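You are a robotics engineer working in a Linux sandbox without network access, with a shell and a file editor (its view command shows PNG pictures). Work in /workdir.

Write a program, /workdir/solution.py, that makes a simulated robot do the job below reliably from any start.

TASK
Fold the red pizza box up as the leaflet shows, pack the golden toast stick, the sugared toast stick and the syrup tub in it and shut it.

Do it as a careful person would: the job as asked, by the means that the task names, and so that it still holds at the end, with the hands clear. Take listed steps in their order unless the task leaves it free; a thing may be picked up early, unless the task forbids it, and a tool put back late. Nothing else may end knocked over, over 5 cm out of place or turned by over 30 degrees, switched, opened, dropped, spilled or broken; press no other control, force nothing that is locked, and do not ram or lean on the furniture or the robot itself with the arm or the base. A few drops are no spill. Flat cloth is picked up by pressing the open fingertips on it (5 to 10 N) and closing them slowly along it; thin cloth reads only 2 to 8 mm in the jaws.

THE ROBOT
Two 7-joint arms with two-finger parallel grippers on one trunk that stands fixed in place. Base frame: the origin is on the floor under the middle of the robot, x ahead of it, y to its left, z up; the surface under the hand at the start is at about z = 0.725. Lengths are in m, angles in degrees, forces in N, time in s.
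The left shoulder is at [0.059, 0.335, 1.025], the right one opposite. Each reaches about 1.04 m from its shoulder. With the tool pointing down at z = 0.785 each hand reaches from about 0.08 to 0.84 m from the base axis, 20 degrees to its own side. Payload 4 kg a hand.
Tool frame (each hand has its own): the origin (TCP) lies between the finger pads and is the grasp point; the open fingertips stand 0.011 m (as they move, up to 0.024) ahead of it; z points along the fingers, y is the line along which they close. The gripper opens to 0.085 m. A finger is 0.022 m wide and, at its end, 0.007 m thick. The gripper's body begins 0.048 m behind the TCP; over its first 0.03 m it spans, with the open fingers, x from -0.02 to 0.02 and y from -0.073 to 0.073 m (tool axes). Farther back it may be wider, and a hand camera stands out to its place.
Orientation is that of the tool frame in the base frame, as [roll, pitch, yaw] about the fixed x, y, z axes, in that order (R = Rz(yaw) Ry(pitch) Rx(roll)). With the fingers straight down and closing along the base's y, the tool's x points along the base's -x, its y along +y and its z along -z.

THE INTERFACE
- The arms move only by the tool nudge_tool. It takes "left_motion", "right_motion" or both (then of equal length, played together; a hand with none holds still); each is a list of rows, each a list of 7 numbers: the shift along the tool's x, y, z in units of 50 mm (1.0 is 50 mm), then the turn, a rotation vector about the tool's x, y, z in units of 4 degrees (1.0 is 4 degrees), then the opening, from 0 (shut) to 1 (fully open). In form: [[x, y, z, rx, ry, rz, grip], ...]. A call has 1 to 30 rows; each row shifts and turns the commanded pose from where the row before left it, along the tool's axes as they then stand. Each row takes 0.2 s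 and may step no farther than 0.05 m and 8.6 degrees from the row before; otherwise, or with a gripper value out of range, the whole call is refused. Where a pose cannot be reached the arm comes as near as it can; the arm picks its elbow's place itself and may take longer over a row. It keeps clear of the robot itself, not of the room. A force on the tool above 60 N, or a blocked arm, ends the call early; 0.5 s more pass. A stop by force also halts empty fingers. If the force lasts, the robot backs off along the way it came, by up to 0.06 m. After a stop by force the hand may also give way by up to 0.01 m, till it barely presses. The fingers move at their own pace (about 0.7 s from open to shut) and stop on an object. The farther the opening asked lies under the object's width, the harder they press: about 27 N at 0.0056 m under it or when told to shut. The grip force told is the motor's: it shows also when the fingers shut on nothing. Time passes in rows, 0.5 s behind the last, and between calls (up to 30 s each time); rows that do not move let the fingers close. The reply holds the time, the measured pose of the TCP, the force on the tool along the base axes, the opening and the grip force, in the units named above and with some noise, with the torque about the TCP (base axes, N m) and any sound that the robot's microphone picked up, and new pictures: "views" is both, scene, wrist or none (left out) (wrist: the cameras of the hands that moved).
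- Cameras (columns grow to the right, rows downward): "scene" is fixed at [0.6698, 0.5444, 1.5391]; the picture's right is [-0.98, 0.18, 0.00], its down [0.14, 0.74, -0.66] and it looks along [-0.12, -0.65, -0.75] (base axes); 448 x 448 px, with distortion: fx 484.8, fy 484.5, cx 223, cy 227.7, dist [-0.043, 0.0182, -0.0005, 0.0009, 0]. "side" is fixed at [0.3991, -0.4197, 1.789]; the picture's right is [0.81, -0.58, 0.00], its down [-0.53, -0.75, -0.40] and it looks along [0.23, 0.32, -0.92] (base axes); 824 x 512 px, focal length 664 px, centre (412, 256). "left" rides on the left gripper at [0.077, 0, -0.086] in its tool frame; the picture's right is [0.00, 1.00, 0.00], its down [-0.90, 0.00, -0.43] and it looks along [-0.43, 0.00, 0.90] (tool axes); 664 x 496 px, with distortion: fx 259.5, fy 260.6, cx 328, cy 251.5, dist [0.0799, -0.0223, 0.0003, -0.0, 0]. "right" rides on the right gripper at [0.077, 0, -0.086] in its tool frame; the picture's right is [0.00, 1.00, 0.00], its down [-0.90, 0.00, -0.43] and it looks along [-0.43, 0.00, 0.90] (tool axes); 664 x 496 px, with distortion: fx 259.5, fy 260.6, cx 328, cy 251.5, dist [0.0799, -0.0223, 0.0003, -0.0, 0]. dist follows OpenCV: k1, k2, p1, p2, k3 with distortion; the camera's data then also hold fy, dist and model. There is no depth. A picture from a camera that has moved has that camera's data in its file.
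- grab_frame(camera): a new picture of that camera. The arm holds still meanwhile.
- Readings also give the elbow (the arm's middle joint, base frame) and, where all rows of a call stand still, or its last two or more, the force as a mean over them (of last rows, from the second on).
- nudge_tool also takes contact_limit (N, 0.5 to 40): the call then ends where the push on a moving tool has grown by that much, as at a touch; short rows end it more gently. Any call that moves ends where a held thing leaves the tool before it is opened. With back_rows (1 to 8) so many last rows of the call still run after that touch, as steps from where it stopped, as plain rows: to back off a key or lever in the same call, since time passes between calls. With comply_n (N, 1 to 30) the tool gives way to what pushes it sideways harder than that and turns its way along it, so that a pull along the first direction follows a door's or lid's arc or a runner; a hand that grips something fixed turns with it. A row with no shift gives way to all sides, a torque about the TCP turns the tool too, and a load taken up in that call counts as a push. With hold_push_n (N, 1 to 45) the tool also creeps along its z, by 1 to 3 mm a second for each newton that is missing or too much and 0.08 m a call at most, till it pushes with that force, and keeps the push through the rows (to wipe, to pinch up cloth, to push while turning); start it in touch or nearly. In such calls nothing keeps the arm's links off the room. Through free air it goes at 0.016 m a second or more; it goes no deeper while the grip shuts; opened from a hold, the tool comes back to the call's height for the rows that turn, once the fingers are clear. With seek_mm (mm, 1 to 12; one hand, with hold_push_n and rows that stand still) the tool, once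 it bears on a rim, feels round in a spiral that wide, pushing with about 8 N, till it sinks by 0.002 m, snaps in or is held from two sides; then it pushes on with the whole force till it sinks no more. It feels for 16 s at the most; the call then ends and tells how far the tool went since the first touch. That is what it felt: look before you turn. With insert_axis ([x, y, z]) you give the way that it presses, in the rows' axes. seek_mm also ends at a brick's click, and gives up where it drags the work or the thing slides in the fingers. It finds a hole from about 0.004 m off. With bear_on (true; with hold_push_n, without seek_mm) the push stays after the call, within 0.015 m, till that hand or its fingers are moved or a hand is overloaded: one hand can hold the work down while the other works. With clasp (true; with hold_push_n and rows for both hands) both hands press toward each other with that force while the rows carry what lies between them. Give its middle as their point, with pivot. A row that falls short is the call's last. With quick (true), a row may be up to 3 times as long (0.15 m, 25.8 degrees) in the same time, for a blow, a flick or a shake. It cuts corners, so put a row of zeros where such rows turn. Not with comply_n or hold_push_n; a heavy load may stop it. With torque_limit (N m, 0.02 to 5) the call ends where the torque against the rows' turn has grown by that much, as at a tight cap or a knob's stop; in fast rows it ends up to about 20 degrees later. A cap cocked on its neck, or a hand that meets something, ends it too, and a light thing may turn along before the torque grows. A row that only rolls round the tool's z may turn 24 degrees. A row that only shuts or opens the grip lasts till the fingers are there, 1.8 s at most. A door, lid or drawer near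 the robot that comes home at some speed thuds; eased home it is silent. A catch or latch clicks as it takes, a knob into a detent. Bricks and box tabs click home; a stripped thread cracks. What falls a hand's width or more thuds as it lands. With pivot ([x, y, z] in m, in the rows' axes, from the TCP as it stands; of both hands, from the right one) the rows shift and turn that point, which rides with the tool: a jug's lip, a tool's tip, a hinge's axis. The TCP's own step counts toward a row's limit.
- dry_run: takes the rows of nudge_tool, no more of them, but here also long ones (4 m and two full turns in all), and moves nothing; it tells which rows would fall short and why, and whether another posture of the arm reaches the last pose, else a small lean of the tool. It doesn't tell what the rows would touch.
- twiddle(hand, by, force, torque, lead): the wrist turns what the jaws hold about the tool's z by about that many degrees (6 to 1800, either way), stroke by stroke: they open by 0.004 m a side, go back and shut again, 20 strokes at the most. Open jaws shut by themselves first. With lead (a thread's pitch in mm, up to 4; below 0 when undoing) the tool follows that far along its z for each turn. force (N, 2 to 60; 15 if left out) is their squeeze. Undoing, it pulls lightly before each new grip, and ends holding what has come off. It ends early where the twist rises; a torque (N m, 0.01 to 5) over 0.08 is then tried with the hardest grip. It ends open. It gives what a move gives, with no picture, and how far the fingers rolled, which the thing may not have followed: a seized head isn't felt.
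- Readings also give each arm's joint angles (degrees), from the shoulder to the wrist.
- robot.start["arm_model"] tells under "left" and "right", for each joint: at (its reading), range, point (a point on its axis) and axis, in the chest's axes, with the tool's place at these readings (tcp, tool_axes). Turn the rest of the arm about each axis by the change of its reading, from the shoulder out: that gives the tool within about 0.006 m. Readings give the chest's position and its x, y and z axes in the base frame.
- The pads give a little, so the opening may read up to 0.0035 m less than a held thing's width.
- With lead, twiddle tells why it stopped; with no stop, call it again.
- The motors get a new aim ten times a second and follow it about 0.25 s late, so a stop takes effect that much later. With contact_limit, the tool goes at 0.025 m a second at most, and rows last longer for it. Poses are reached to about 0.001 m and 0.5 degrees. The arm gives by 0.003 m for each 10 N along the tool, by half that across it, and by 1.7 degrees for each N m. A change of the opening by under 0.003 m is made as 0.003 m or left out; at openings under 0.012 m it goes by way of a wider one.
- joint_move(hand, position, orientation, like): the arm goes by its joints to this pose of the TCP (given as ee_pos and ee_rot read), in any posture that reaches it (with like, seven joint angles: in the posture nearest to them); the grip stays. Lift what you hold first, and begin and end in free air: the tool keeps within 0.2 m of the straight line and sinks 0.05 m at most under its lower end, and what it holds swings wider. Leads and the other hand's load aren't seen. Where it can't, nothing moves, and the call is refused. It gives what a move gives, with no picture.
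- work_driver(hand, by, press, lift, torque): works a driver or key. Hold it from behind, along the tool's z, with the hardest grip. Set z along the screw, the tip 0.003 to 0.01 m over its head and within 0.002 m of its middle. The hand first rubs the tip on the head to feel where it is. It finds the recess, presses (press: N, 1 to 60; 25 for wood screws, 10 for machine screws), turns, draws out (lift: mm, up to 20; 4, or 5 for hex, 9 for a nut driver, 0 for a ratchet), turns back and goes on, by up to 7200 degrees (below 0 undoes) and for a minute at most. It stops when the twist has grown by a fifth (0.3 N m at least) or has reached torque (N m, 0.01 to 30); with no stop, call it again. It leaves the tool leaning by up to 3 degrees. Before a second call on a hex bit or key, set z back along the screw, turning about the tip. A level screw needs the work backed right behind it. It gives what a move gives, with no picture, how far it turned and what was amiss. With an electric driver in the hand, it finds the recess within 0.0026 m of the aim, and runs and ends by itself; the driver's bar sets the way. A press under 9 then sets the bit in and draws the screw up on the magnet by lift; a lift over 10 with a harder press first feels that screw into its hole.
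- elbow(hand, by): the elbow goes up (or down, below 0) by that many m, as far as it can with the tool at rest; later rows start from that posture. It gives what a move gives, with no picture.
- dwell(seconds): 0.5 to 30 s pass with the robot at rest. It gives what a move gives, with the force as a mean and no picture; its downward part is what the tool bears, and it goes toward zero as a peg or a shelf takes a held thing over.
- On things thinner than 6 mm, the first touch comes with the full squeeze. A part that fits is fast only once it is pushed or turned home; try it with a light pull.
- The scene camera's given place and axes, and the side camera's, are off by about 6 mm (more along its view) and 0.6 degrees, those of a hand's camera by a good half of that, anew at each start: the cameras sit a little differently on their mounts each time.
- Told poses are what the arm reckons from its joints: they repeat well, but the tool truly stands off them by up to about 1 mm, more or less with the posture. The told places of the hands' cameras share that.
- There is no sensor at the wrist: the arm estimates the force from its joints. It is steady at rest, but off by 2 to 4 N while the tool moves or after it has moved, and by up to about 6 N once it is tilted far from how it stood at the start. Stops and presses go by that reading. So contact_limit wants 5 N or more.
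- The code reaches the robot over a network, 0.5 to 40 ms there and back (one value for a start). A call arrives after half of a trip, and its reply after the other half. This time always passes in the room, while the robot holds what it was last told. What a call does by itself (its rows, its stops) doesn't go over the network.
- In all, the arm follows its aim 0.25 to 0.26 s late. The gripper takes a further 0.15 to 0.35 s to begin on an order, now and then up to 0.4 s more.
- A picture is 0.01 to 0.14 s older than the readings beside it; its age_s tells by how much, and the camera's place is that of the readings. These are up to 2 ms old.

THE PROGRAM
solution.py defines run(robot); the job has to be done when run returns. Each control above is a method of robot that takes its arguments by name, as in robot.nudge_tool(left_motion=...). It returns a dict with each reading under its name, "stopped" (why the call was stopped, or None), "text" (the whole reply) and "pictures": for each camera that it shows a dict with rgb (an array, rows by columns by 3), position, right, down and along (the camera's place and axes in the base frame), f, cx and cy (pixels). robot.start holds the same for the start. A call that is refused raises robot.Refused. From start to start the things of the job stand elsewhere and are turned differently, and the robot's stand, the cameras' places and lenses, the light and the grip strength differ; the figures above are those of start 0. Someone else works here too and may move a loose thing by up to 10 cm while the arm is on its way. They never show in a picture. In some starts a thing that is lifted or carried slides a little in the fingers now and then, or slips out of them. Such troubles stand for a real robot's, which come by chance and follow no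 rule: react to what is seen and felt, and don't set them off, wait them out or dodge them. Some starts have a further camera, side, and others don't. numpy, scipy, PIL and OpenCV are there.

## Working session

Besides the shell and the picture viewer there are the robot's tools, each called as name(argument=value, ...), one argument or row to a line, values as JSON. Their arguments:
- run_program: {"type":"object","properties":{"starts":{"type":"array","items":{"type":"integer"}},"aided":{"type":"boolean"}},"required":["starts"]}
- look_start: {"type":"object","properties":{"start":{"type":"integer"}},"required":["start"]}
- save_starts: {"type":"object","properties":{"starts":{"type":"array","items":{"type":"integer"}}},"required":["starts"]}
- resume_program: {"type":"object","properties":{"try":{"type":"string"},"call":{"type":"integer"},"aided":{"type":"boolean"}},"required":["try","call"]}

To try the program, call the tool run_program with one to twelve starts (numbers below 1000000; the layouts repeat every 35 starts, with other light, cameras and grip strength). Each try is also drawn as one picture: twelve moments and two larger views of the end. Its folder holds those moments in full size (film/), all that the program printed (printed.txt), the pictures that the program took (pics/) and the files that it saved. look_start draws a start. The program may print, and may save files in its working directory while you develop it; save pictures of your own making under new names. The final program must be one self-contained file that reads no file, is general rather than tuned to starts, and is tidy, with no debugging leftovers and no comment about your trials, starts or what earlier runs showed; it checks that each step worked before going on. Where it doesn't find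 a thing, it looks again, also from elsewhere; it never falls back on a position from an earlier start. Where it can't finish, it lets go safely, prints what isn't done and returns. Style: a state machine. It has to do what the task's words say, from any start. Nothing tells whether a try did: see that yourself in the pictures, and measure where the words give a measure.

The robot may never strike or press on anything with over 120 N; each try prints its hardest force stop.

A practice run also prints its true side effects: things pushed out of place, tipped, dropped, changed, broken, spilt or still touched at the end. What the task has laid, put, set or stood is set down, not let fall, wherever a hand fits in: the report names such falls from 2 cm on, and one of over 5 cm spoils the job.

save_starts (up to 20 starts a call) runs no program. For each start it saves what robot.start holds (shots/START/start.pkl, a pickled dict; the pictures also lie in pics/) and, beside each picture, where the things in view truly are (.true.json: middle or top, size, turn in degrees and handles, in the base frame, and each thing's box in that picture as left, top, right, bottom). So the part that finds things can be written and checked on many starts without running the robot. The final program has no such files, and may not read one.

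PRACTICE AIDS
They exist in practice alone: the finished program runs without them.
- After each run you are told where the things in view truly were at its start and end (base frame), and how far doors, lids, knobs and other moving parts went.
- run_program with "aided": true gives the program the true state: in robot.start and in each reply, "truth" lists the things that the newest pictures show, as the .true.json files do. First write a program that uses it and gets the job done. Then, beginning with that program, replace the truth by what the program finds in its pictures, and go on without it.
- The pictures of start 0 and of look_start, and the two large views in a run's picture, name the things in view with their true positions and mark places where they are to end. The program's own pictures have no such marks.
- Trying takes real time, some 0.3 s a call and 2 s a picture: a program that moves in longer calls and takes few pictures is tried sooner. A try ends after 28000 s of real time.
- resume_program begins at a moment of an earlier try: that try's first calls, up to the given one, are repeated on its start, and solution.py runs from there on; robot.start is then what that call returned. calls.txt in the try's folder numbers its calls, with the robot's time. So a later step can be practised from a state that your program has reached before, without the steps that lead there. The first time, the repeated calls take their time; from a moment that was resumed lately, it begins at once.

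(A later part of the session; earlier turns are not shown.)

```bash
cd /workdir && sed -n 420,860p solution.py
```

```text
        own = frame.out(table_grid((0, 0), 360, cell, CARD))
        depth, _ = self.cast(views[0].camera()[0], own.reshape(-1, 3))
        red = np.float32(np.isfinite(depth)).reshape(own.shape[:2])
        template = 2 * red - cv2.dilate(red, np.ones((11, 11)))
        score, row, column, yaw = best_match(evidence, template, turns)
        self.state.update(x=grid[row, column, 0], y=grid[row, column, 1], yaw=float(yaw))
        return score / red.sum()


# ---------------------------------------------------------------- the food

SLATE = 8.0
SLATE_HALVES = np.array([100, 60])
CLEAR, FAINT = 0.19, 0.09  # how much a thing must stand out from what is round it


def find_slate(views):
    """The slate's frame: a dark, neutral oblong with wood all round it."""
    grid = table_grid((600, 130), 440, 5, TABLE + SLATE)
    evidence = np.zeros(grid.shape[:2], np.float32)
    for view in views:
        pixels = view.project(grid)
        warmth, _, light = np.moveaxis(view.sample(view.against_wood(), pixels), -1, 0)
        slate = (warmth < -0.2) & (light < -0.05) & (light > -1.1)
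        wood = (np.abs(warmth) < 0.15) & (light > -0.8)
        evidence += view.shows(pixels) * (slate * 1.0 - wood) / len(views)
    beyond = (np.abs(table_grid((0, 0), 150, 5, 0)[..., :2]) - SLATE_HALVES).max(-1)
    inside, round_it = beyond <= 0, (beyond > 0) & (beyond <= 20)
    template = (inside / inside.sum() - round_it / round_it.sum()).astype(np.float32)
    score, row, column, yaw = best_match(evidence, template, range(0, 180, 5))
    return Frame(*grid[row, column, :2], yaw) if score > 0.6 else None


class Food:
    """A thing to pack. A golden one is yellower than the slate, wood or card round it, and a pale one lighter."""

    def __init__(self, name, length, width, golden, seen_at, grip, berth, push=0):
        self.name, self.length, self.width, self.golden, self.seen_at = name, length, width, golden, seen_at
        self.grip, self.berth, self.push = grip, berth, push
        self.round = length == width
        self.frame, self.floor, self.packed = None, SLATE, False
        if self.round:
            self.normals = np.array([heading(a) for a in range(0, 360, 30)])
            self.rim = self.normals * width / 2
        else:
            sides = [((x, s * width / 2, 0), (0, s, 0)) for s in (-1, 1) for x in np.linspace(-36, 36, 7)]
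            ends = [((s * length / 2, y, 0), (s, 0, 0)) for s in (-1, 1) for y in (-4, 4)]
            self.rim, self.normals = np.array(sides + ends).transpose(1, 0, 2)

    def find(self, view, area, halves, least):
        """Seek the thing in an oblong area: a patch of its shape and hue that stands out all along its rim."""
        warmth, yellowness, light = np.moveaxis(view.against_wood(), -1, 0)
        bleached = (light > 0.1) & (yellowness > -0.08)  # full sun clips the red, and then the green
        yellowness = yellowness + bleached * np.maximum(yellowness - warmth, 0)
        tint = yellowness if self.golden else light - (warmth + yellowness) / 3
        hue = yellowness > 0.06 if self.golden else (yellowness < 0.06) & (warmth < 0.13) & (light > -0.8)
        cell = 2
        grid = table_grid((0, 0), max(halves) + self.length / 2 + 12, cell, self.floor + self.seen_at)
        pixels = view.project(area.out(grid))
        outer = cv2.GaussianBlur(np.where(view.shows(pixels), view.sample(tint, pixels), 3), (0, 0), 0.8)
        inner = np.where(view.sample(np.float32(hue), pixels) > 0.3, outer, -3)
        rows, columns = np.nonzero((np.abs(grid[..., :2]) <= halves).all(-1) & (self.round | (inner > -3)))
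        found = [(-1, 0, 0, 0)]
        for yaw in ([0] if self.round else range(0, 180, 4)) if len(rows) else ():
            ins, outs = (np.rint((self.rim + gap * self.normals) @ turn((0, 0, yaw)).T / cell).astype(int)
                         for gap in (-6, 8))
            steps = [inner[rows + a[1], columns + a[0]] - outer[rows + b[1], columns + b[0]] for a, b in zip(ins, outs)]
            contrasts = np.partition(steps, 1, axis=0)[1]
            best = contrasts.argmax()
            found.append((contrasts[best], *grid[rows[best], columns[best], :2], yaw))
        contrast, *place = max(found)
        if contrast < least:
            return False
        self.frame = area.sub(*place)
        ring = view.project(self.frame.out(self.rim + 11 * self.normals + (0, 0, self.floor)))[None]
        if np.median(view.sample(view.red, ring)) > 0:
            self.floor = CARD
        else:
            self.floor = SLATE if (view.sample(warmth, ring) < -0.25).mean() > 0.25 else 0.0
        self.centre_on(view, tint)
        return True

    def centre_on(self, view, tint):
        """Fit the thing's rim to where its tint falls off."""
        steps = np.arange(-9, 9.1, 0.5)
        lines = self.rim[:, None] + steps[:, None] * self.normals[:, None] + (0, 0, self.floor + self.seen_at)
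        rates = np.c_[self.normals[:, :2], np.radians(np.cross(self.rim, self.normals)[:, 2]), np.ones(len(self.rim))]
        for _ in range(3):
            values = view.sample(tint, view.project(self.frame.out(lines)))
            fall = np.maximum(values[:, :-6] - values[:, 6:], 1e-3) ** 4
            self.frame = self.frame.sub(*np.linalg.lstsq(rates, fall @ steps[3:-3] / fall.sum(1), 1e-6)[0][:3])


def order_of_food():
    """The food in packing order, each with its gentle grip and its berth along the box's x."""
    return [Food('golden toast stick', 94, 27, golden=True, seen_at=12, grip=25, berth=-28),
            Food('sugared toast stick', 94, 27, golden=False, seen_at=17, grip=25, berth=14, push=-19),
            Food('syrup tub', 46, 46, golden=False, seen_at=28, grip=41, berth=37)]


# ---------------------------------------------------------------- the arms

MIDDLE_BEARING = {'left': 330, 'right': 30}  # each wrist turns about 180 degrees to either side of this
HOME_JOINTS = [-10, 25, -35, 90, 15, 70, 0]
OPEN, WRIST, REACH = 85.0, 309, 716
LOOSE = 0.6  # newtons of squeeze under which the fingers hold nothing


class Arms:
    """Takes the hands through poses, and keeps what they feel, hear and see."""

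    def __init__(self, robot):
        self.robot, self.reading, self.clicks = robot, robot.start, 0
        self.aim = {hand: self.measured(hand, OPEN) for hand in HANDS}
        self.shoulder = {hand: 1000 * np.add(robot.start['chest position'], robot.start['arm_model'][hand]['point'][1])
                         for hand in HANDS}
        self.mounts = {camera: np.zeros(6) for camera in (*HANDS, 'scene')}

    def call(self, control, **arguments):
        try:
            return control(**arguments)
        except self.robot.Refused as refusal:
            raise Snag(f'refused: {refusal}') from None

    def measured(self, hand, width=None):
        R = Rotation.from_euler('xyz', self.reading[f'{hand}_ee_rot'], degrees=True).as_matrix()
        pose = Pose.from_axes(1000 * np.array(self.reading[f'{hand}_ee_pos']), R,
                              self.aim[hand].width if width is None else width)
        return Pose(pose.p, wrap(pose.bearing, MIDDLE_BEARING[hand]), pose.lean, pose.width)

    def opening(self, hand):
        return 1000 * self.reading[f'{hand}_gripper_width']

    def squeeze(self, hand):
        return self.reading[f'{hand}_finger_force']

    def force(self, hand):
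        return np.array(self.reading[f'{hand}_force'])

    def view(self, camera):
        self.go(left=[self.aim['left']])
        view = View(self.call(self.robot.grab_frame, camera=camera)['pictures'][camera], self.mounts[camera])
        if camera in HANDS:
            view.mask_fingers(self.measured(camera, self.opening(camera)))
        return view

    def within_reach(self, hand, pose):
        """The pose, leant about its fingertips toward the shoulder as far as the arm's length asks."""
        axis = heading(bearing(self.shoulder[hand] - pose.p) + 90)
        for extra in range(35):
            leant = Pose(pose.p, wrap(pose.bearing, MIDDLE_BEARING[hand]), pose.lean + extra * axis, pose.width)
            leant = leant.but(pose.tip() - leant.tip())
            if np.linalg.norm(leant.p - WRIST * leant.R[:, 2] - self.shoulder[hand]) < REACH:
                break
        return leant

    def rows_through(self, stations, step, spin):
        """The pairs of poses, row by row, from the present aim through the stations."""
        path = [[self.aim[hand] for hand in HANDS]]
        for ends in stations:
            pairs = list(zip(path[-1], ends))
            size = max(max(np.linalg.norm(b.p - a.p) / step,
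                           np.hypot(np.linalg.norm(b.lean - a.lean), b.bearing - a.bearing) / spin) for a, b in pairs)
            count = max(1, int(np.ceil(size - 1e-6)))
            path += [[a.toward(b, (i + 1) / count) for a, b in pairs] for i in range(count)]
        return path

    def go(self, left=(), right=(), step=45, spin=7.6, carrying=False, **limits):
        """Take both hands through their poses together; a hand with none holds still."""
        tracks = [[self.within_reach(hand, pose) for pose in poses] or [self.aim[hand]]
                  for hand, poses in zip(HANDS, (left, right))]
        stations = [[track[min(k, len(track) - 1)] for track in tracks] for k in range(max(map(len, tracks)))]
        halts = 0
        while stations:
            path = self.rows_through(stations, step, spin)
            done = min(30, len(path) - 1)
            self.reading = self.call(self.robot.nudge_tool, **limits, **{
                f'{hand}_motion': [self.row(a[i], b[i]) for a, b in zip(path[:done], path[1:])]
                for i, hand in enumerate(HANDS)})
            text, stopped = self.reading['text'], self.reading['stopped']
            self.clicks += text.count('click')
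            self.aim, stations = dict(zip(HANDS, path[done])), path[done + 1:]
            if 'out of reach' in text:
                self.aim = {hand: self.measured(hand) for hand in HANDS}
                raise Snag('a pose is out of reach')
            if stopped:
                row = re.search(r'stopped in row (\d+)', text)
                done = min(done, int(row.group(1))) if row else done
                self.aim = {hand: self.measured(hand, pose.width) for hand, pose in zip(HANDS, path[done])}
                stations, halts = path[done:], halts + 1
                if carrying or halts > 4 or 'left the tool' not in stopped:
                    raise Snag(stopped)
            if 'leant on' in text:
                raise Snag('an arm touched something')

    @staticmethod
    def row(a, b):
        twist = Rotation.from_matrix(a.R.T @ b.R).as_rotvec(degrees=True)
        return [float(value) for value in (*(a.R.T @ (b.p - a.p) / 50), *(twist / 4), b.width / OPEN)]

    def move(self, hand, poses, **options):
        self.go(**{hand: poses}, **options)

    def bearing_down(self, hand, pose, force):
        """The pose, sunk so that the springy arm will bear down with this force, but no more than it may lag."""
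        room = 25 - (self.measured(hand).p - pose.p)[2]
        return pose.but((0, 0, -max(0, min(0.6 * (force - self.force(hand)[2]), room))))

    def press(self, hand, pose, force):
        """From a pose that just touches, bear down with about this force."""
        self.move(hand, [pose.but((0, 0, z)) for z in (10, 5, 1, -3, -0.4 * force)])
        if self.force(hand)[2] < force - 3:
            self.move(hand, [self.bearing_down(hand, self.aim[hand], force)])

    def rise(self, height=100):
        self.go(*([pose.but((0, 0, 12 * (pose.tip()[2] < TABLE + 20))), pose.above(height)]
                  for pose in self.aim.values()))

    def release(self):
        """Let the fingers come to rest, and open whichever hand then holds something, where it stands."""
        self.go(*([self.measured(hand)] * 5 for hand in HANDS))
        holding = {hand: 1 < self.opening(hand) and self.squeeze(hand) > LOOSE for hand in HANDS}
        self.go(*([self.measured(hand, min(OPEN, self.opening(hand) + 14) if holding[hand] else None)] * 4
                  for hand in HANDS))

    def withdraw(self):
        """Draw each hand back along its fingers, and then away from the other."""
        drawn = [pose.but(-100 * pose.R[:, 2]) for pose in self.aim.values()]
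        self.go(*([pose, pose.but((0, y, 0)).above(200)] for pose, y in zip(drawn, (60, -60))))

    def home(self):
        """Give both arms the posture in which their wrists have the most room to turn."""
        self.rise(260)
        for hand, y in zip(HANDS, (230, -230)):
            pose = ROOM.pose((450, y, 260), MIDDLE_BEARING[hand], width=self.aim[hand].width)
            orientation = Rotation.from_matrix(pose.R).as_euler('xyz', degrees=True)
            self.reading = self.call(self.robot.joint_move, hand=hand, position=(pose.p / 1000).tolist(),
                                     orientation=orientation.tolist(), like=HOME_JOINTS)
            self.aim[hand] = self.measured(hand) if self.reading['stopped'] else pose

    def station(self, left=None, right=None):
        """Take the hands up and over to these poses, or out of the way. The left one waits aside while they turn."""
        self.rise()
        right = right or ROOM.pose((330, -420, 260), 0)
        line = max(self.aim['right'].p[1], right.p[1]) + 300

        def aside(pose):
            return pose if pose.p[1] >= line else pose.but((0, line - pose.p[1], 0)).above(175)

        left = left or aside(ROOM.pose((430, 150, 200), 360, width=self.aim['left'].width))
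        self.go(left=[aside(self.aim['left']), aside(left), left, left], right=[self.aim['right'], right])
        self.aim = {hand: pose.but(self.measured(hand).p - pose.p) for hand, pose in self.aim.items()}


# ---------------------------------------------------------------- the job

BLANK_MIDDLE = 68
WORK_X, TURNING_X, WORK_YAW = 505, 465, 180
SLIP = 1.2  # fingers that drag flat card travel about this much farther than it does
PRY_HOLD = 30  # newtons with which the card is pinned while a panel is pried up
SIDE_PANELS = ('left side', 'right side')
FRONT_PANELS = ('front wall', 'inner wall')
LID_PANELS = ('back wall', 'lid', 'flap')


def at_edge(hinge, r, z, lean=0):
    """Shut fingers with their inner side `r` out from a crease; `hinge` lies on the crease with x pointing out."""
    return hinge.pose((r, 0, z), 0, lean, 0, at=(-11, 0))


class Job:
    """A state machine. Each state looks at how things stand, mends or does one thing, and returns the next state."""

    def __init__(self, robot):
        self.arms, self.card, self.food = Arms(robot), Card(600, -150, 0), order_of_food()
        self.slate = self.turning_place = self.work_place = self.held = None
        self.attempts = Counter()
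        self.state = self.survey

    def run(self):
        while self.state:
            try:
                self.state = self.state()
            except Snag as snag:
                print(f'{self.state.__name__}: {snag}')
                self.attempt('getting past snags', 12)
                self.let_go()

    def attempt(self, what, limit=4):
        self.attempts[what] += 1
        if self.attempts[what] > limit:
            raise Trouble(f'{what} failed {limit} times')
        return self.attempts[what]

    def worked(self, panels):
        """Those of the panels that may no longer be flat."""
        return [panel for panel in panels if self.attempts[f'folding the {panel}']]

    def let_go(self):
        """Set down what is held, open the hands and draw them clear."""
        for step in (self.put_back, self.arms.release, self.arms.withdraw, self.arms.home):
            try:
                step()
            except Snag as snag:
                print(f'letting go: {snag}')

    def undone(self):
        left = [f'packing the {food.name}' for food in self.food if not food.packed] + ['shutting the box']
        return ['folding the box'] * (self.state not in (self.pack, self.shut, self.check_lid)) + left

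    # ------------------------------------------------------------ looking

    def sight(self, hand, folds=()):
        """Fit the box to a new picture from this hand; if it isn't where it was, seek it round about."""
        card, view = self.card, self.arms.view(hand)
        before = dict(card.state)
        if card.measure(view, folds):
            return view
        card.state.update(before)
        card.search([view], card.frame.origin, 160, range(0, 360, 4))
        if card.measure(view, folds):
            return view
        card.state.update(before)
        return None

    def look(self, hand, folds=()):
        view = self.sight(hand, folds)
        if not view:
            raise Snag('the box is not to be made out')
        return view

    def inspect(self, y, folds=(), height=170):
        """Look down on the box with the right hand, from other places too if need be."""
        spot = self.card.frame.out((0, y, height - TABLE))
        for *shift, camera in ((-45, 0, 0, 0), (0, -60, 60, -90), (-30, 40, 130, 0), (30, 0, 130, 180)):
            self.arms.station(right=ROOM.pose(spot + shift, camera, width=OPEN))
            if view := self.sight('right', folds):
                return view
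        raise Trouble('the box is not to be found')

    def get_set(self, hand, **poses):
        """Hover at poses that are functions of the box's frame, and see with `hand` that the box is still there."""
        before, believed = self.card.frame, dict(self.card.state)
        self.arms.station(**{name: pose(before) for name, pose in poses.items()})
        self.look(hand)
        now = self.card.frame
        if np.linalg.norm(now.origin - before.origin) > 12 or abs(wrap(now.yaw - before.yaw)) > 5:
            raise Snag('the box has been moved')
        self.card.state.update(believed)
        return before

    # ------------------------------------------------------------ placing the box

    def clear_of_slate(self, radius, limit):
        """The farthest y up to `limit` at which a disc on the line of work stays clear of the slate."""
        def distance(y):
            return np.linalg.norm(np.maximum(np.abs(self.slate.into((WORK_X, y, 0))[:2]) - SLATE_HALVES, 0))

        y = -400
        while y < limit and distance(y + 5) > radius:
            y += 5
        return y

    def slide(self):
        """Press the right hand's fingertips on the flat blank and drag it to where it has room to turn."""
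        self.attempt('sliding the blank', 8)
        arms = self.arms

        def on_card(frame, z):
            return frame.pose((0, BLANK_MIDDLE - 40, z), -frame.yaw, width=OPEN)

        here = self.get_set('right', right=lambda frame: on_card(frame, 130))
        arms.press('right', on_card(here, CARD), 16)
        way = self.turning_place - here.out((0, BLANK_MIDDLE, 0))
        way *= min(1, 180 / np.linalg.norm(way))
        arms.move('right', [arms.aim['right'].but(SLIP * way)], step=8)
        self.card.put(Frame(*(here.origin + way)[:2], here.yaw))

    def haul(self, s):
        """Pinch the standing side `s` with the right hand, turn the box clear of the slate and take it to work."""
        self.attempt('placing the box', 8)
        arms, goal, yaw = self.arms, self.work_place, self.card.frame.yaw
        swing = wrap(goal.yaw - yaw)
        camera = min((90, -90), key=lambda c: abs(wrap(yaw + c + swing / 2 - MIDDLE_BEARING['right'])))

        def astride(frame, z, width):
            return frame.pose((79 * s, 15, z), camera, width=width)

        here = self.get_set('right', right=lambda frame: astride(frame, 130, 50))
        frames = [Frame(*self.turning_place[:2], yaw + part).sub(0, -BLANK_MIDDLE, 0)
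                  for part in np.linspace(0, swing, 12) if abs(swing) > 25]
        arms.move('right', [astride(here, 25, 50)] + [astride(here, 25, 0)] * 4, step=30)
        arms.move('right', [astride(frame, 26, 0) for frame in frames + [goal]], step=25, spin=5)
        arms.move('right', [astride(goal, 25, 40)] * 4 + [astride(goal, 100, 40)])
        self.card.put(goal)

    def ready(self, y, folds=(), height=170):
        """Inspect the box, and first bring it to the place for the next step if it lies elsewhere."""
        while True:
            view, here, goal = self.inspect(y, folds, height), self.card.frame, self.work_place
            standing = [s for s, name in SIDES.items() if self.card.state[f'{name} side'] > 70]
            if not standing and np.linalg.norm(self.turning_place - here.out((0, BLANK_MIDDLE, 0))) > 50:
                self.slide()
            elif standing and (np.linalg.norm(here.origin - goal.origin) > 25 or abs(wrap(here.yaw - goal.yaw)) > 7):
                self.haul(standing[0])
            else:
                return view

    # ------------------------------------------------------------ folding

    def pin(self, hand, spot, force, pusher):
        """Pin the card with `hand` at (x, y, camera, lean, toward), the other hand hovering at `pusher`."""
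        x, y, camera, lean, toward = spot

        def above(frame, z=100):
            return frame.pose((x, y, z), camera, lean, toward)

        frame = self.get_set(OTHER[hand], **{hand: above, OTHER[hand]: pusher})
        self.arms.press(hand, above(frame, CARD + 9 * sind(lean)), force)

    def pry(self, hand, hinge, width):
        """Push on a flat panel's edge and lift it by friction, while the pinning hand leans against the push."""
        arms, other, outward = self.arms, OTHER[hand], hinge.R[:, 0]
        lookout, rest = arms.aim[hand], arms.aim[other]
        arms.move(hand, [at_edge(hinge, width + 7, z) for z in (70, 30, 8, 4, 1, -1.5)])
        brace = rest.but(outward * np.clip(0.75 * (9 + arms.force(other) @ outward), 0, 12))
        r, z = width - 9, -1
        for _ in range(4):
            z += 0.3 * np.clip(arms.force(hand)[2] - 6, 0, 8)
            brace = arms.bearing_down(other, brace, PRY_HOLD - 2)
            arms.go(**{hand: [at_edge(hinge, r, z)], other: [brace]}, step=5)
            push = arms.force(hand) @ outward
            if push > 14 and arms.force(hand)[2] < 10 and arms.force(other)[2] > 20:
                break
            r = max(width - 24, r - 0.8 * max(0, 16 - push))
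        shift = hinge.into(arms.measured(hand).tip((-11, 0)))[0] + 2 - width
        hinge, r = hinge.sub(shift, 0, 0), r - shift
        arms.move(hand, [at_edge(hinge, r * cosd(a), r * sind(a)) for a in np.linspace(0, 58, 10)])
        arms.go(**{hand: [at_edge(hinge, width + 9, r * sind(58) - 4)], other: [rest]}, step=10)
        arms.move(hand, [at_edge(hinge, width + 9, 70), lookout])
```

```bash
cd /workdir && sed -n 860,1290p solution.py
```

```text
    def overfold(self, hinge, width, angle):
        """Get the right hand's fingers behind a lifted panel, fold it over to this angle and hold it there a while."""
        def arc(a):
            if a <= 90:
                return at_edge(hinge, (width - 5) * cosd(a) + 1.5 * sind(a), width * sind(a) - 13)
            r = width - 13
            return at_edge(hinge, r * cosd(a) + 1.5 * sind(a), 1.5 + r * sind(a) - 1.5 * cosd(a),
                           np.interp(a, (100, 150), (0, 8)))

        arms = self.arms
        arms.move('right', [at_edge(hinge, width + r, z) for r, z in ((6, 70), (6, 25), (5, 3), (-3, 3))], step=20)
        arms.move('right', [arc(a) for a in np.linspace(20, angle, 14)] + [arc(angle)] * 25)
        arms.move('right', [arc(a) for a in np.linspace(angle, 85, 5)]
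                  + [at_edge(hinge, 12, width - 12), at_edge(hinge, 14, 80)])

    def crease(self, panel, crease, width, angle, spot, expected):
        """Crease one flat panel with the right hand, the left one pinning the card beside it."""
        self.attempt(f'folding the {panel}')
        self.pin('left', spot, PRY_HOLD, lambda frame: at_edge(frame.sub(*crease), 20, 110))
        self.look('right', [panel])
        if self.card.state[panel] < 16:
            self.pry('right', self.card.frame.sub(*crease), width)
            self.look('right', [panel])
        if self.card.state[panel] > 5:
            self.overfold(self.card.frame.sub(*crease), width, angle)
            self.card.state[panel] = expected

    def tuck_ear(self, hand, s, t):
        """Swing the ear on side `s` at end `t` round its upright crease, far past square."""
        frame = self.card.frame
        lean = 12 * (hand == 'left' and s < 0)

        def at(x, y, z):
            return frame.pose((x * s, y * t, z), 180, lean, -70)

        def behind(e, z=14, r=42):
            face = heading(e)
            clearance = 1.5 + 11 * abs(face[0]) + 6.5 * abs(face[1])
            return at(*((79, 78.5, 0) + r * heading(e + 90) + clearance * face)[:2], z)

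        self.arms.move(hand, [at(118, 80, 85), at(118, 80, 14), behind(-45, r=35), behind(-30, r=35)]
                       + [behind(e) for e in range(-15, 156, 10)] + [behind(155)] * 17)
        self.arms.move(hand, [behind(e) for e in range(155, 59, -15)] + [behind(60), behind(60, 85)])
        if t < 0:
            self.arms.move(hand, [at(120, 60, 85), at(120, 60, 35)])
            self.arms.move(hand, [at(x, 60, 35) for x in (105, 95, 88, 82, 100)] + [at(105, 60, 85)], step=20)

    # ------------------------------------------------------------ the states

    def survey(self):
        """Find the flat blank and the slate."""
        arms, card = self.arms, self.card
        tries = self.attempt('finding the blank and the slate', 5)
        if tries > 1:
            x = (480, 380, 560, 480)[tries - 2]
            arms.station(ROOM.pose((x, 200, 300), 180, width=OPEN), ROOM.pose((x, -200, 300), 180, width=OPEN))
        views = [arms.view(camera) for camera in ('right', 'left', 'scene')]
        self.slate = find_slate(views)
        arms.home()
        if card.search(views, (600, -150), 250, range(0, 360, 4)) < 1 or not self.slate:
            return self.survey
        card.fit(views[:2])
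        y = self.clear_of_slate(310, -210)
        self.turning_place, self.work_place = ROOM.out((TURNING_X, y, 0)), Frame(WORK_X, y + BLANK_MIDDLE, WORK_YAW)
        return self.calibrate

    def calibrate(self):
        """Learn from four views of the flat blank how the hand cameras sit on their mounts."""
        arms, card, views = self.arms, self.card, []
        spot = card.frame.out((0, 35, 170 - TABLE))
        for hand, x, y, camera in (('right', -45, 0, 0), ('right', 45, 0, 180),
                                   ('left', -45, 30, 0), ('left', 20, 50, 200)):
            arms.station(**{hand: ROOM.pose(spot + (x, y, 0), camera, width=OPEN)})
            views.append(arms.view(hand))
        card.fit(views, mounts=[arms.mounts[hand] for hand in HANDS], reaches=(26, 20, 14, 10, 7, 5, 4, 3))
        if all(found > 4 * missed for found, missed in map(card.agreement, views)):
            return self.fold_sides
        for mount in arms.mounts.values():
            mount[:] = 0
        return self.survey

    def fold_sides(self):
        """The side that faces the right arm comes first, since the box is turned by it."""
        self.ready(0, self.worked(SIDE_PANELS))
        yaw = self.card.frame.yaw
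        for s in sorted(SIDES, key=lambda s: abs(wrap(yaw + 90 - 90 * s + 50))):
            panel, outward = f'{SIDES[s]} side', wrap(yaw + 90 - 90 * s, -50)
            if self.card.state[panel] < 76:
                away = np.clip(90, outward + 90, outward + 270) - yaw
                self.crease(panel, (76.5 * s, 5, 90 - 90 * s), 51, 152, (-38 * s, -10, away, 30, away), 82)
                return self.fold_sides
        return self.fold_ears

    def fold_ears(self):
        ears = {(s, t): f'{SIDES[s]} {ENDS[t]} ear' for t in (1, -1) for s in (1, -1)}
        self.ready(0, [*ears.values(), *SIDE_PANELS])
        for t, hand, spot in ((1, 'right', (0, -30, -90, 30, -90)), (-1, 'left', (0, 35, 90, 20, 90))):
            sides = [s for s in (1, -1) if self.card.state[ears[s, t]] < 70]
            if sides:
                self.attempt(f'folding the {ENDS[t]} ears')
                self.pin(OTHER[hand], spot, 18, lambda frame: frame.pose((45, 122 * t, 110), 180))
                for s in sides:
                    self.tuck_ear(hand, s, t)
                    self.card.state[ears[s, t]] = 88
                return self.fold_ears
        return self.raise_front

    def raise_front(self):
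        """Lift the front wall's far edge and push the wall upright; it springs back half-way."""
        arms, card = self.arms, self.card
        self.ready(-70, FRONT_PANELS)
        if card.state['front wall'] > 26:
            return self.roll_front
        self.attempt('raising the front wall')
        self.pin('right', (0, 30, 90, 20, 90), PRY_HOLD, lambda frame: at_edge(frame.sub(0, -137, -90), -20, 130))
        if 2 * card.state['front wall'] + card.state['inner wall'] < 16:
            self.look('left')
            self.pry('left', card.frame.sub(0, -137, -90), 51)
        self.look('left', FRONT_PANELS)
        hinge = card.frame.sub(0, -81.5, -90)

        def arc(a):
            return at_edge(hinge, np.interp(a, (10, 70, 105), (99, 98, 90)) * cosd(a),
                           np.interp(a, (10, 70, 105), (104, 102, 100)) * sind(a) - 12)

        arms.move('left', [at_edge(hinge, r, z) for r, z in ((114, 110), (114, 25), (113, 3), (103, 3))], step=25)
        arms.move('left', [arc(a) for a in np.arange(7.5, 106, 7.5)])
        arms.move('left', [arc(90), arc(75), at_edge(hinge, 70, 90), at_edge(hinge, 75, 130)])
        card.state.update({'front wall': 38, 'inner wall': 22})
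        return self.roll_front

    def roll_front(self):
        """Roll the inner wall down over the ears, pinch it to the front wall and press till both tabs click home."""
        arms, card = self.arms, self.card
        self.ready(-70, FRONT_PANELS)
        if card.state['front wall'] <= 26:
            return self.raise_front
        self.attempt('getting at the front wall', 8)

        def inner_finger(frame, y, z, lean=20, width=66, outward=0):
            return frame.pose((42, y, z), 0, np.hypot(lean, outward), bearing((outward, -lean)), width, (0, -width / 2))

        def on_inner_wall(wall, roll):
            angles, lengths = np.array([wall, wall + roll / 4, wall + roll]), np.array([51.5, 7, 36])
            return (-81.5 - lengths @ cosd(angles) - 1.5 * sind(angles[2]),
                    1.5 + lengths @ sind(angles) - 1.5 * cosd(angles[2]))

        self.pin('right', (0, 30, 90, 20, 90), 22, lambda frame: inner_finger(frame, -185, 130))
        frame, arms.clicks = card.frame, 0
        card.state.update({'front wall': 52, 'wall top': 20, 'inner wall': 66})
        if self.attempt('rolling the front wall') == 1:
            rolled = ((45, 35), (60, 35), (75, 35), (88, 40), (90, 55), (90, 70), (90, 85))
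            approach = [(-185, 72), *(on_inner_wall(*angles) for angles in rolled)]
            closing = [(-45, 59, 20, -99), (-45, 58, 20, -91)]
        else:  # a wall that has been rolled before stays hooked over, and is taken between the wide open fingers
            approach = [(y, z, 45, OPEN) for y, z in ((-85, 130), (-82, 90), (-25, 92))]
            closing = [(-42, 78, 40, -85), (-47, 68, 32, -85), (-47, 58, 22, -85)]
        arms.move('left', [inner_finger(frame, *place) for place in approach])
        for y, z, lean, outer in closing + [(-45, 51, 18, -86), (-48, 41, 15, -86), (-53, 32, 11, -86),
                                            (-59, 25, 6, -86), (-66, 20, 2, -85)]:
            arms.move('left', [inner_finger(frame, y, z, lean, (y - outer) / cosd(lean), max(0, 15 - lean / 1.2))] * 2)
            if arms.force('left')[2] > 26:
                raise Snag('the inner wall has caught on the ears')
        self.latch(frame)
        if arms.clicks >= 2:
            card.state.update({'front wall': 89, 'wall top': 88, 'inner wall': 92},
                              **{name: 89 for name in PANELS if 'side' in name or 'front ear' in name})
        return self.check_tray

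    def latch(self, frame):
        """The right hand bears on the wall's top while the pinching left one draws the inner wall down."""
        arms = self.arms

        def pinch(z, width=0):
            return frame.pose((42, -78, z), 0, 15, 0, width)

        def on_top(z, y=-76):
            return frame.pose((-52, y, z), 90, 22, 160)

        arms.move('left', [pinch(17)] * 10)
        if not 3 < arms.opening('left') < 32:
            raise Snag('the pinch has not closed on the front wall')
        arms.move('right', [arms.aim['right'].above(70), on_top(80, 0), on_top(80), on_top(66)], step=30)
        z = 46
        arms.move('right', [on_top(z)], step=4)
        for force in (34, 40, 45):
            if arms.clicks < 2:
                z = max(22, z - 0.5 * max(0, force - arms.force('right')[2]))
                arms.move('right', [on_top(z)], step=4)
            for poses in ([pinch(k) for k in (13, 9, 5, 1, -3)], [pinch(17, 14)] * 3, [pinch(17)] * 3):
                if arms.clicks < 2:
                    arms.move('left', poses)
        slack = arms.measured('left')
        arms.move('left', [slack] + [slack.but(width=34)] * 3)
        arms.go(left=[arms.aim['left'].above(100)], right=[on_top(70), on_top(100, 30)])

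    def check_tray(self):
        self.inspect(-20, ['front wall'] if self.arms.clicks >= 2 else FRONT_PANELS[::-1])
        if self.arms.clicks < 2 or abs(self.card.state['front wall'] - 90) > 10:
            return self.roll_front
        self.work_place = Frame(WORK_X, self.clear_of_slate(125, -60), WORK_YAW)
        return self.crease_lid

    def crease_lid(self):
        """Crease the lid's flap and wings while it lies flat, so that they can be tucked in later."""
        self.ready(200, self.worked(('flap', 'left wing', 'right wing')))
        if self.card.state['flap'] < 42:
            self.crease('flap', (0, 286, 90), 42, 100, (0, 170, 180, 30, -75), 55)
            return self.crease_lid
        for s, name in SIDES.items():
            if self.card.state[f'{name} wing'] < 88:
                spot = (-36 * s, 192, 90 + 90 * s, 33, -77.5 - 12.5 * s)
                self.crease(f'{name} wing', (71.5 * s, 205, 90 - 90 * s), 43.5, 168, spot, 95)
                return self.crease_lid
        return self.raise_back

    def raise_back(self):
        """Take the lid by a wing and stand the back wall upright; it springs back to a slope."""
        arms, card = self.arms, self.card
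        self.ready(150, LID_PANELS, 230)
        slope = card.state['back wall']
        if slope > 22:
            return self.pack
        self.attempt('raising the back wall')

        def on_wing(frame, a, width=0, up=0):
            tip = (-70, 81.5 + 142 * cosd(a) - 20 * sind(a), 1.5 + 142 * sind(a) + 20 * cosd(a) + up)
            return frame.pose(tip, 90, a / 3.2, -90, width)

        self.pin('left', (-5, 22, 0, 29, -45), 28, lambda frame: on_wing(frame, slope, 34, 90))
        frame = card.frame
        arms.move('right', [on_wing(frame, slope, 34)] + [on_wing(frame, slope)] * 4)
        arms.move('right', [on_wing(frame, a) for a in [*np.linspace(slope, 92, 16)] + [92] * 22], step=25)
        arms.move('right', [on_wing(frame, a) for a in (80, 70, 60, 50, 44)] + [on_wing(frame, 44, 34)] * 4
                  + [on_wing(frame, 44, 34, 110)])
        card.state['back wall'] = 33
        return self.raise_back

    def pack(self):
        """Lay the next thing in its berth, and see that it is there."""
        food = next((food for food in self.food if not food.packed), None)
        if not food:
            return self.shut
        tries = self.attempt(f'packing the {food.name}', 6)
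        self.spot(food)
        if not self.in_berth(food):
            self.pick(food, perched=tries > 1 and self.gauge(food))
            self.lay(food)
        self.arms.station(left=self.card.frame.pose((0, -40, 130), 90, width=OPEN))
        food.packed = food.find(self.look('left'), self.card.frame, (66, 66), CLEAR) and self.in_berth(food)
        return self.pack

    def shut(self):
        """Push the lid over from behind; the left hand steadies the tray and then steers the flap in."""
        arms, card = self.arms, self.card
        self.inspect(100 * cosd(card.state['back wall']), LID_PANELS, 240)
        wall, lid, flap = (card.state[panel] for panel in LID_PANELS)
        if wall > 78 and wall + lid > 173 and flap > 35:
            return None
        self.attempt('shutting the lid', 3)
        frame = card.frame
        flap_root, flap_end = frame.into(card.locate(np.array(['flap'] * 2), np.array([(0, 286, 0.), (0, 328, 0.)])))
        rear = max(flap_root[1], flap_end[1], 130) + 24
        slope = bearing(flap_root[1:] - (81.5, 0))

        def pusher(y, z, lean):
            return frame.pose((0, y, z), 180, lean, 90, OPEN, (0, -46))

        def backer(y, z, lean=45, width=0):
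            return frame.pose((0, y, z), 180, lean, 90, width, (0, width / 2))

        def steerer(y, z, lean=0):
            return frame.pose((0, y, z), -90, lean, -90, at=(-11, 0))

        def behind(a):
            lean = np.interp(a, (45, 90), (8, 32))
            u = max(a, 90 - lean)
            return pusher(86.5 + 207 * cosd(a) - 22 * cosd(u), 207 * sind(a) - 22 * sind(u), lean)

        def on_lid(e, r, lean=32):
            return pusher(81.5 - r * cosd(e) + np.interp(e, (30, 90), (2, 8)) * sind(e),
                          53 + r * sind(e) + 2 * cosd(e), lean)

        if lid < 28:
            start = pusher(rear, 240, 8), pusher(rear, flap_root[2] - 30, 8)
            raising = [behind(a) for a in np.linspace(min(slope - 4, 85), 92, 9)]
            lowering = [on_lid(e, r) for e, r in ((85, 100), (75, 72), (62, 66), (50, 67), (42, 68), (34, 69),
                                                  (27, 70), (20, 71))]
        else:  # a lid that has been bent before gives too soon, so one finger stands the wall up and backs it
            start = backer(rear, 240), backer(rear, 24)
            raising = [backer(90 + 46 * cosd(a), max(24, 46 * sind(a) - 4)) for a in range(30, 91, 6)]
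            lowering = [backer(*place) for place in ((90, 49), (88, 49, 45, 15), (87, 48, 45, 35), (87, 44, 42, 60),
                                                     (87, 38, 36, OPEN)) for _ in range(3)] + [on_lid(20, 75)]
        arms.station(steerer(-95, 110, 35), start[0])
        arms.go(left=[steerer(-95, 42, 35), steerer(-84, 42, 35)], right=[start[1]], step=30)
        arms.move('right', raising, step=25)
        arms.move('right', lowering, step=10, contact_limit=30)
        arms.move('left', [steerer(-115, 45, 35), steerer(-112, 66)], step=25)
        arms.move('left', [steerer(y, z) for y, z in ((-98, 66), (-90, 62), (-82, 59), (-74, 58), (-68, 58))], step=5)
        arms.move('right', [on_lid(e, 76, 16 + 0.8 * e) for e in (15, 10, 6)], step=3)
        arms.move('left', [steerer(-110, 62)])
        arms.move('right', [on_lid(-1.5, 76, 18)] * 22, step=3)
        arms.move('right', [arms.aim['right'].but(frame.R @ shift) for shift in ((0, 10, 30), (0, 30, 130))], step=15)
        return self.check_lid

    def check_lid(self):
        """A lid whose flap has gone in stays shut; any other springs half open."""
        card, merits = self.card, {}
        self.arms.station(right=ROOM.pose(card.frame.origin + (-45, 0, 240 - TABLE), 0, width=OPEN))
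        view = self.arms.view('right')
        for angles in [(88, 92, 88)] + [(wall, 50, 50) for wall in range(30, 72, 3)]:
            card.state.update(zip(LID_PANELS, angles))
            merits[angles] = card.merit(view)
        card.state.update(zip(LID_PANELS, max(merits, key=merits.get)))
        return self.shut

    # ------------------------------------------------------------ handling the food

    def in_berth(self, food):
        """Whether the thing lies in the tray where it belongs, clear of the walls."""
        ends = [(side * (food.length - food.width) / 2, 0, 0) for side in (-1, 1)]
        x, y, _ = self.card.frame.into(food.frame.out(ends)).T
        return np.abs(x - food.berth - food.push).max() < 11 and np.abs(y).max() + food.width / 2 < 68

    def grasp(self, food, z, width):
        """The left hand astride the thing, its camera toward the box and its lower fingertip `z` over the floor."""
        yaw = 270 if food.round else wrap(2 * food.frame.yaw, 540) / 2
        pose = Frame(*food.frame.origin[:2], yaw).pose((0, 0, food.floor + z), 0, width=width)
        pose = self.arms.within_reach('left', pose)
        return pose.but((0, 0, (width / 2 + 7) * abs(pose.R[2, 1]) + 11 * abs(pose.R[2, 0])))

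    def spot(self, food):
        """Find the thing with the left hand's camera: where it was last, on the slate, or round about."""
        centre = food.frame or self.slate
        areas = ((centre, (30, 30)), (self.slate, SLATE_HALVES), (centre, (150, 150)), (self.slate, (220, 180)))
        lookouts = ((0, 50, 170, 270), (45, 0, 200, 180), (-45, 0, 260, 360), (0, -60, 260, 270))
        for contrast, (x, y, z, camera) in product((CLEAR, FAINT), lookouts):
            self.arms.station(left=ROOM.pose(centre.origin + (x, y, z - TABLE), camera, width=OPEN))
            view = self.arms.view('left')
            if any(food.find(view, *area, contrast) for area in areas[food.frame is None:]):
                return
        raise Trouble(f'the {food.name} is not to be found')

    def gauge(self, food):
        """A thing that fell may lean on a wall. Sight its middle from two sides, and tell whether it lies high."""
        over, eyes, rays, yaws = self.grasp(food, 150, OPEN), [], [], []
        for side in (-60, 60):
            self.arms.move('left', [over.but(over.R @ (-45, side, 0))])
            view = self.arms.view('left')
            if not food.find(view, food.frame, (30, 30), FAINT):
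                return False
            eyes.append(view.camera()[0])
            rays.append(food.frame.out((0, 0, food.floor + food.seen_at)) - eyes[-1])
            yaws.append(food.frame.yaw)
        depths = np.linalg.lstsq(np.c_[rays[0], -rays[1]], eyes[1] - eyes[0], None)[0]
        x, y, z = np.mean(eyes + depths[:, None] * rays, 0) - (0, 0, TABLE + food.seen_at)
        food.frame = Frame(x, y, yaws[0] + wrap(2 * (yaws[1] - yaws[0])) / 4)
        if z > food.floor + 10:
            food.floor = z
        return food.floor == z

    def pick(self, food, perched):
        """Look once more from close by, then close on the thing by steps, so that it is held but not dented."""
        arms, wide = self.arms, food.width + 14
        arms.move('left', [self.grasp(food, 160, wide), self.grasp(food, 65, wide)])
        if not perched and not food.find(arms.view('left'), food.frame, (14, 14), FAINT):
            raise Snag(f'the {food.name} is not where it was')
        arms.move('left', [self.grasp(food, 33, wide)])
        arms.move('left', [self.grasp(food, 3, wide)], step=2, contact_limit=30 if perched else 6)
        for width in range(food.grip, food.grip - 9, -1):
            arms.move('left', [self.grasp(food, 3, width + 4)] * 3 + [self.grasp(food, 3, width)] * 5)
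            if arms.squeeze('left') > 2:
                self.held = food
                return
        raise Snag(f'the fingers closed on nothing at the {food.name}')

    def carry(self, poses, **options):
        """Move what the left hand holds; if it slips, note where to look for it."""
        arms = self.arms
        try:
            arms.move('left', poses, carrying=True, **options)
        finally:
            if arms.squeeze('left') < LOOSE:
                arms.move('left', [arms.aim['left']] * 5)  # the fingers may yet catch it
            if arms.squeeze('left') < LOOSE:
                food, self.held = self.held, None
                food.frame, food.floor = Frame(*arms.measured('left').p[:2], 0), CARD
        if not self.held:
            raise Snag('the food slipped')

    def lay(self, food):
        """Carry the thing low to the tray, lift it over the wall and set it down in its berth."""
        arms, width, high = self.arms, self.arms.aim['left'].width, max(72, food.floor + 64)

        def over(y, z, opening=width, x=food.berth):
            return self.card.frame.pose((x, y, z), 180 if food.round else 90, width=opening)

        self.carry([self.grasp(food, z, width) for z in (10, 40)], step=20)
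        far = self.card.frame.into(food.frame.origin)[1] < -160
        rise = [over(-150, 48), over(-140, high)] if far else [arms.aim['left'].above(high)]
        self.carry(rise + [over(0, high)], step=30, spin=6)
        self.look('left')
        self.carry([over(0, z) for z in (high, 30, 12, 6.5, 6.5)], step=15)
        x, free = food.berth + food.push, food.width + 6
        if food.push:
            self.carry([over(0, 6.5, x=x)], step=5)
        arms.move('left', [over(0, 6.5, free, x)] * 4 + [over(0, 35, free, x), over(0, 100, free, x)], step=25)
        food.frame, food.floor, self.held = self.card.frame.sub(x, 0, 90), CARD, None

    def put_back(self):
        """Return what the left hand holds to where it was taken from."""
        arms, food, self.held = self.arms, self.held, None
        if food:
            poses = [self.grasp(food, z, arms.aim['left'].width) for z in (66, 15, 3, 3)]
            opened = self.grasp(food, 3, food.width + 14)
            arms.move('left', [arms.aim['left'].above(72)] + poses + [opened] * 4, step=20)


def run(robot):
    job = Job(robot)
    try:
        job.run()
        print('The box is folded, packed and shut.')
    except Trouble as trouble:
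        job.let_go()
        print(f'Stopped: {trouble}. Not done: {", ".join(job.undone())}.')
```

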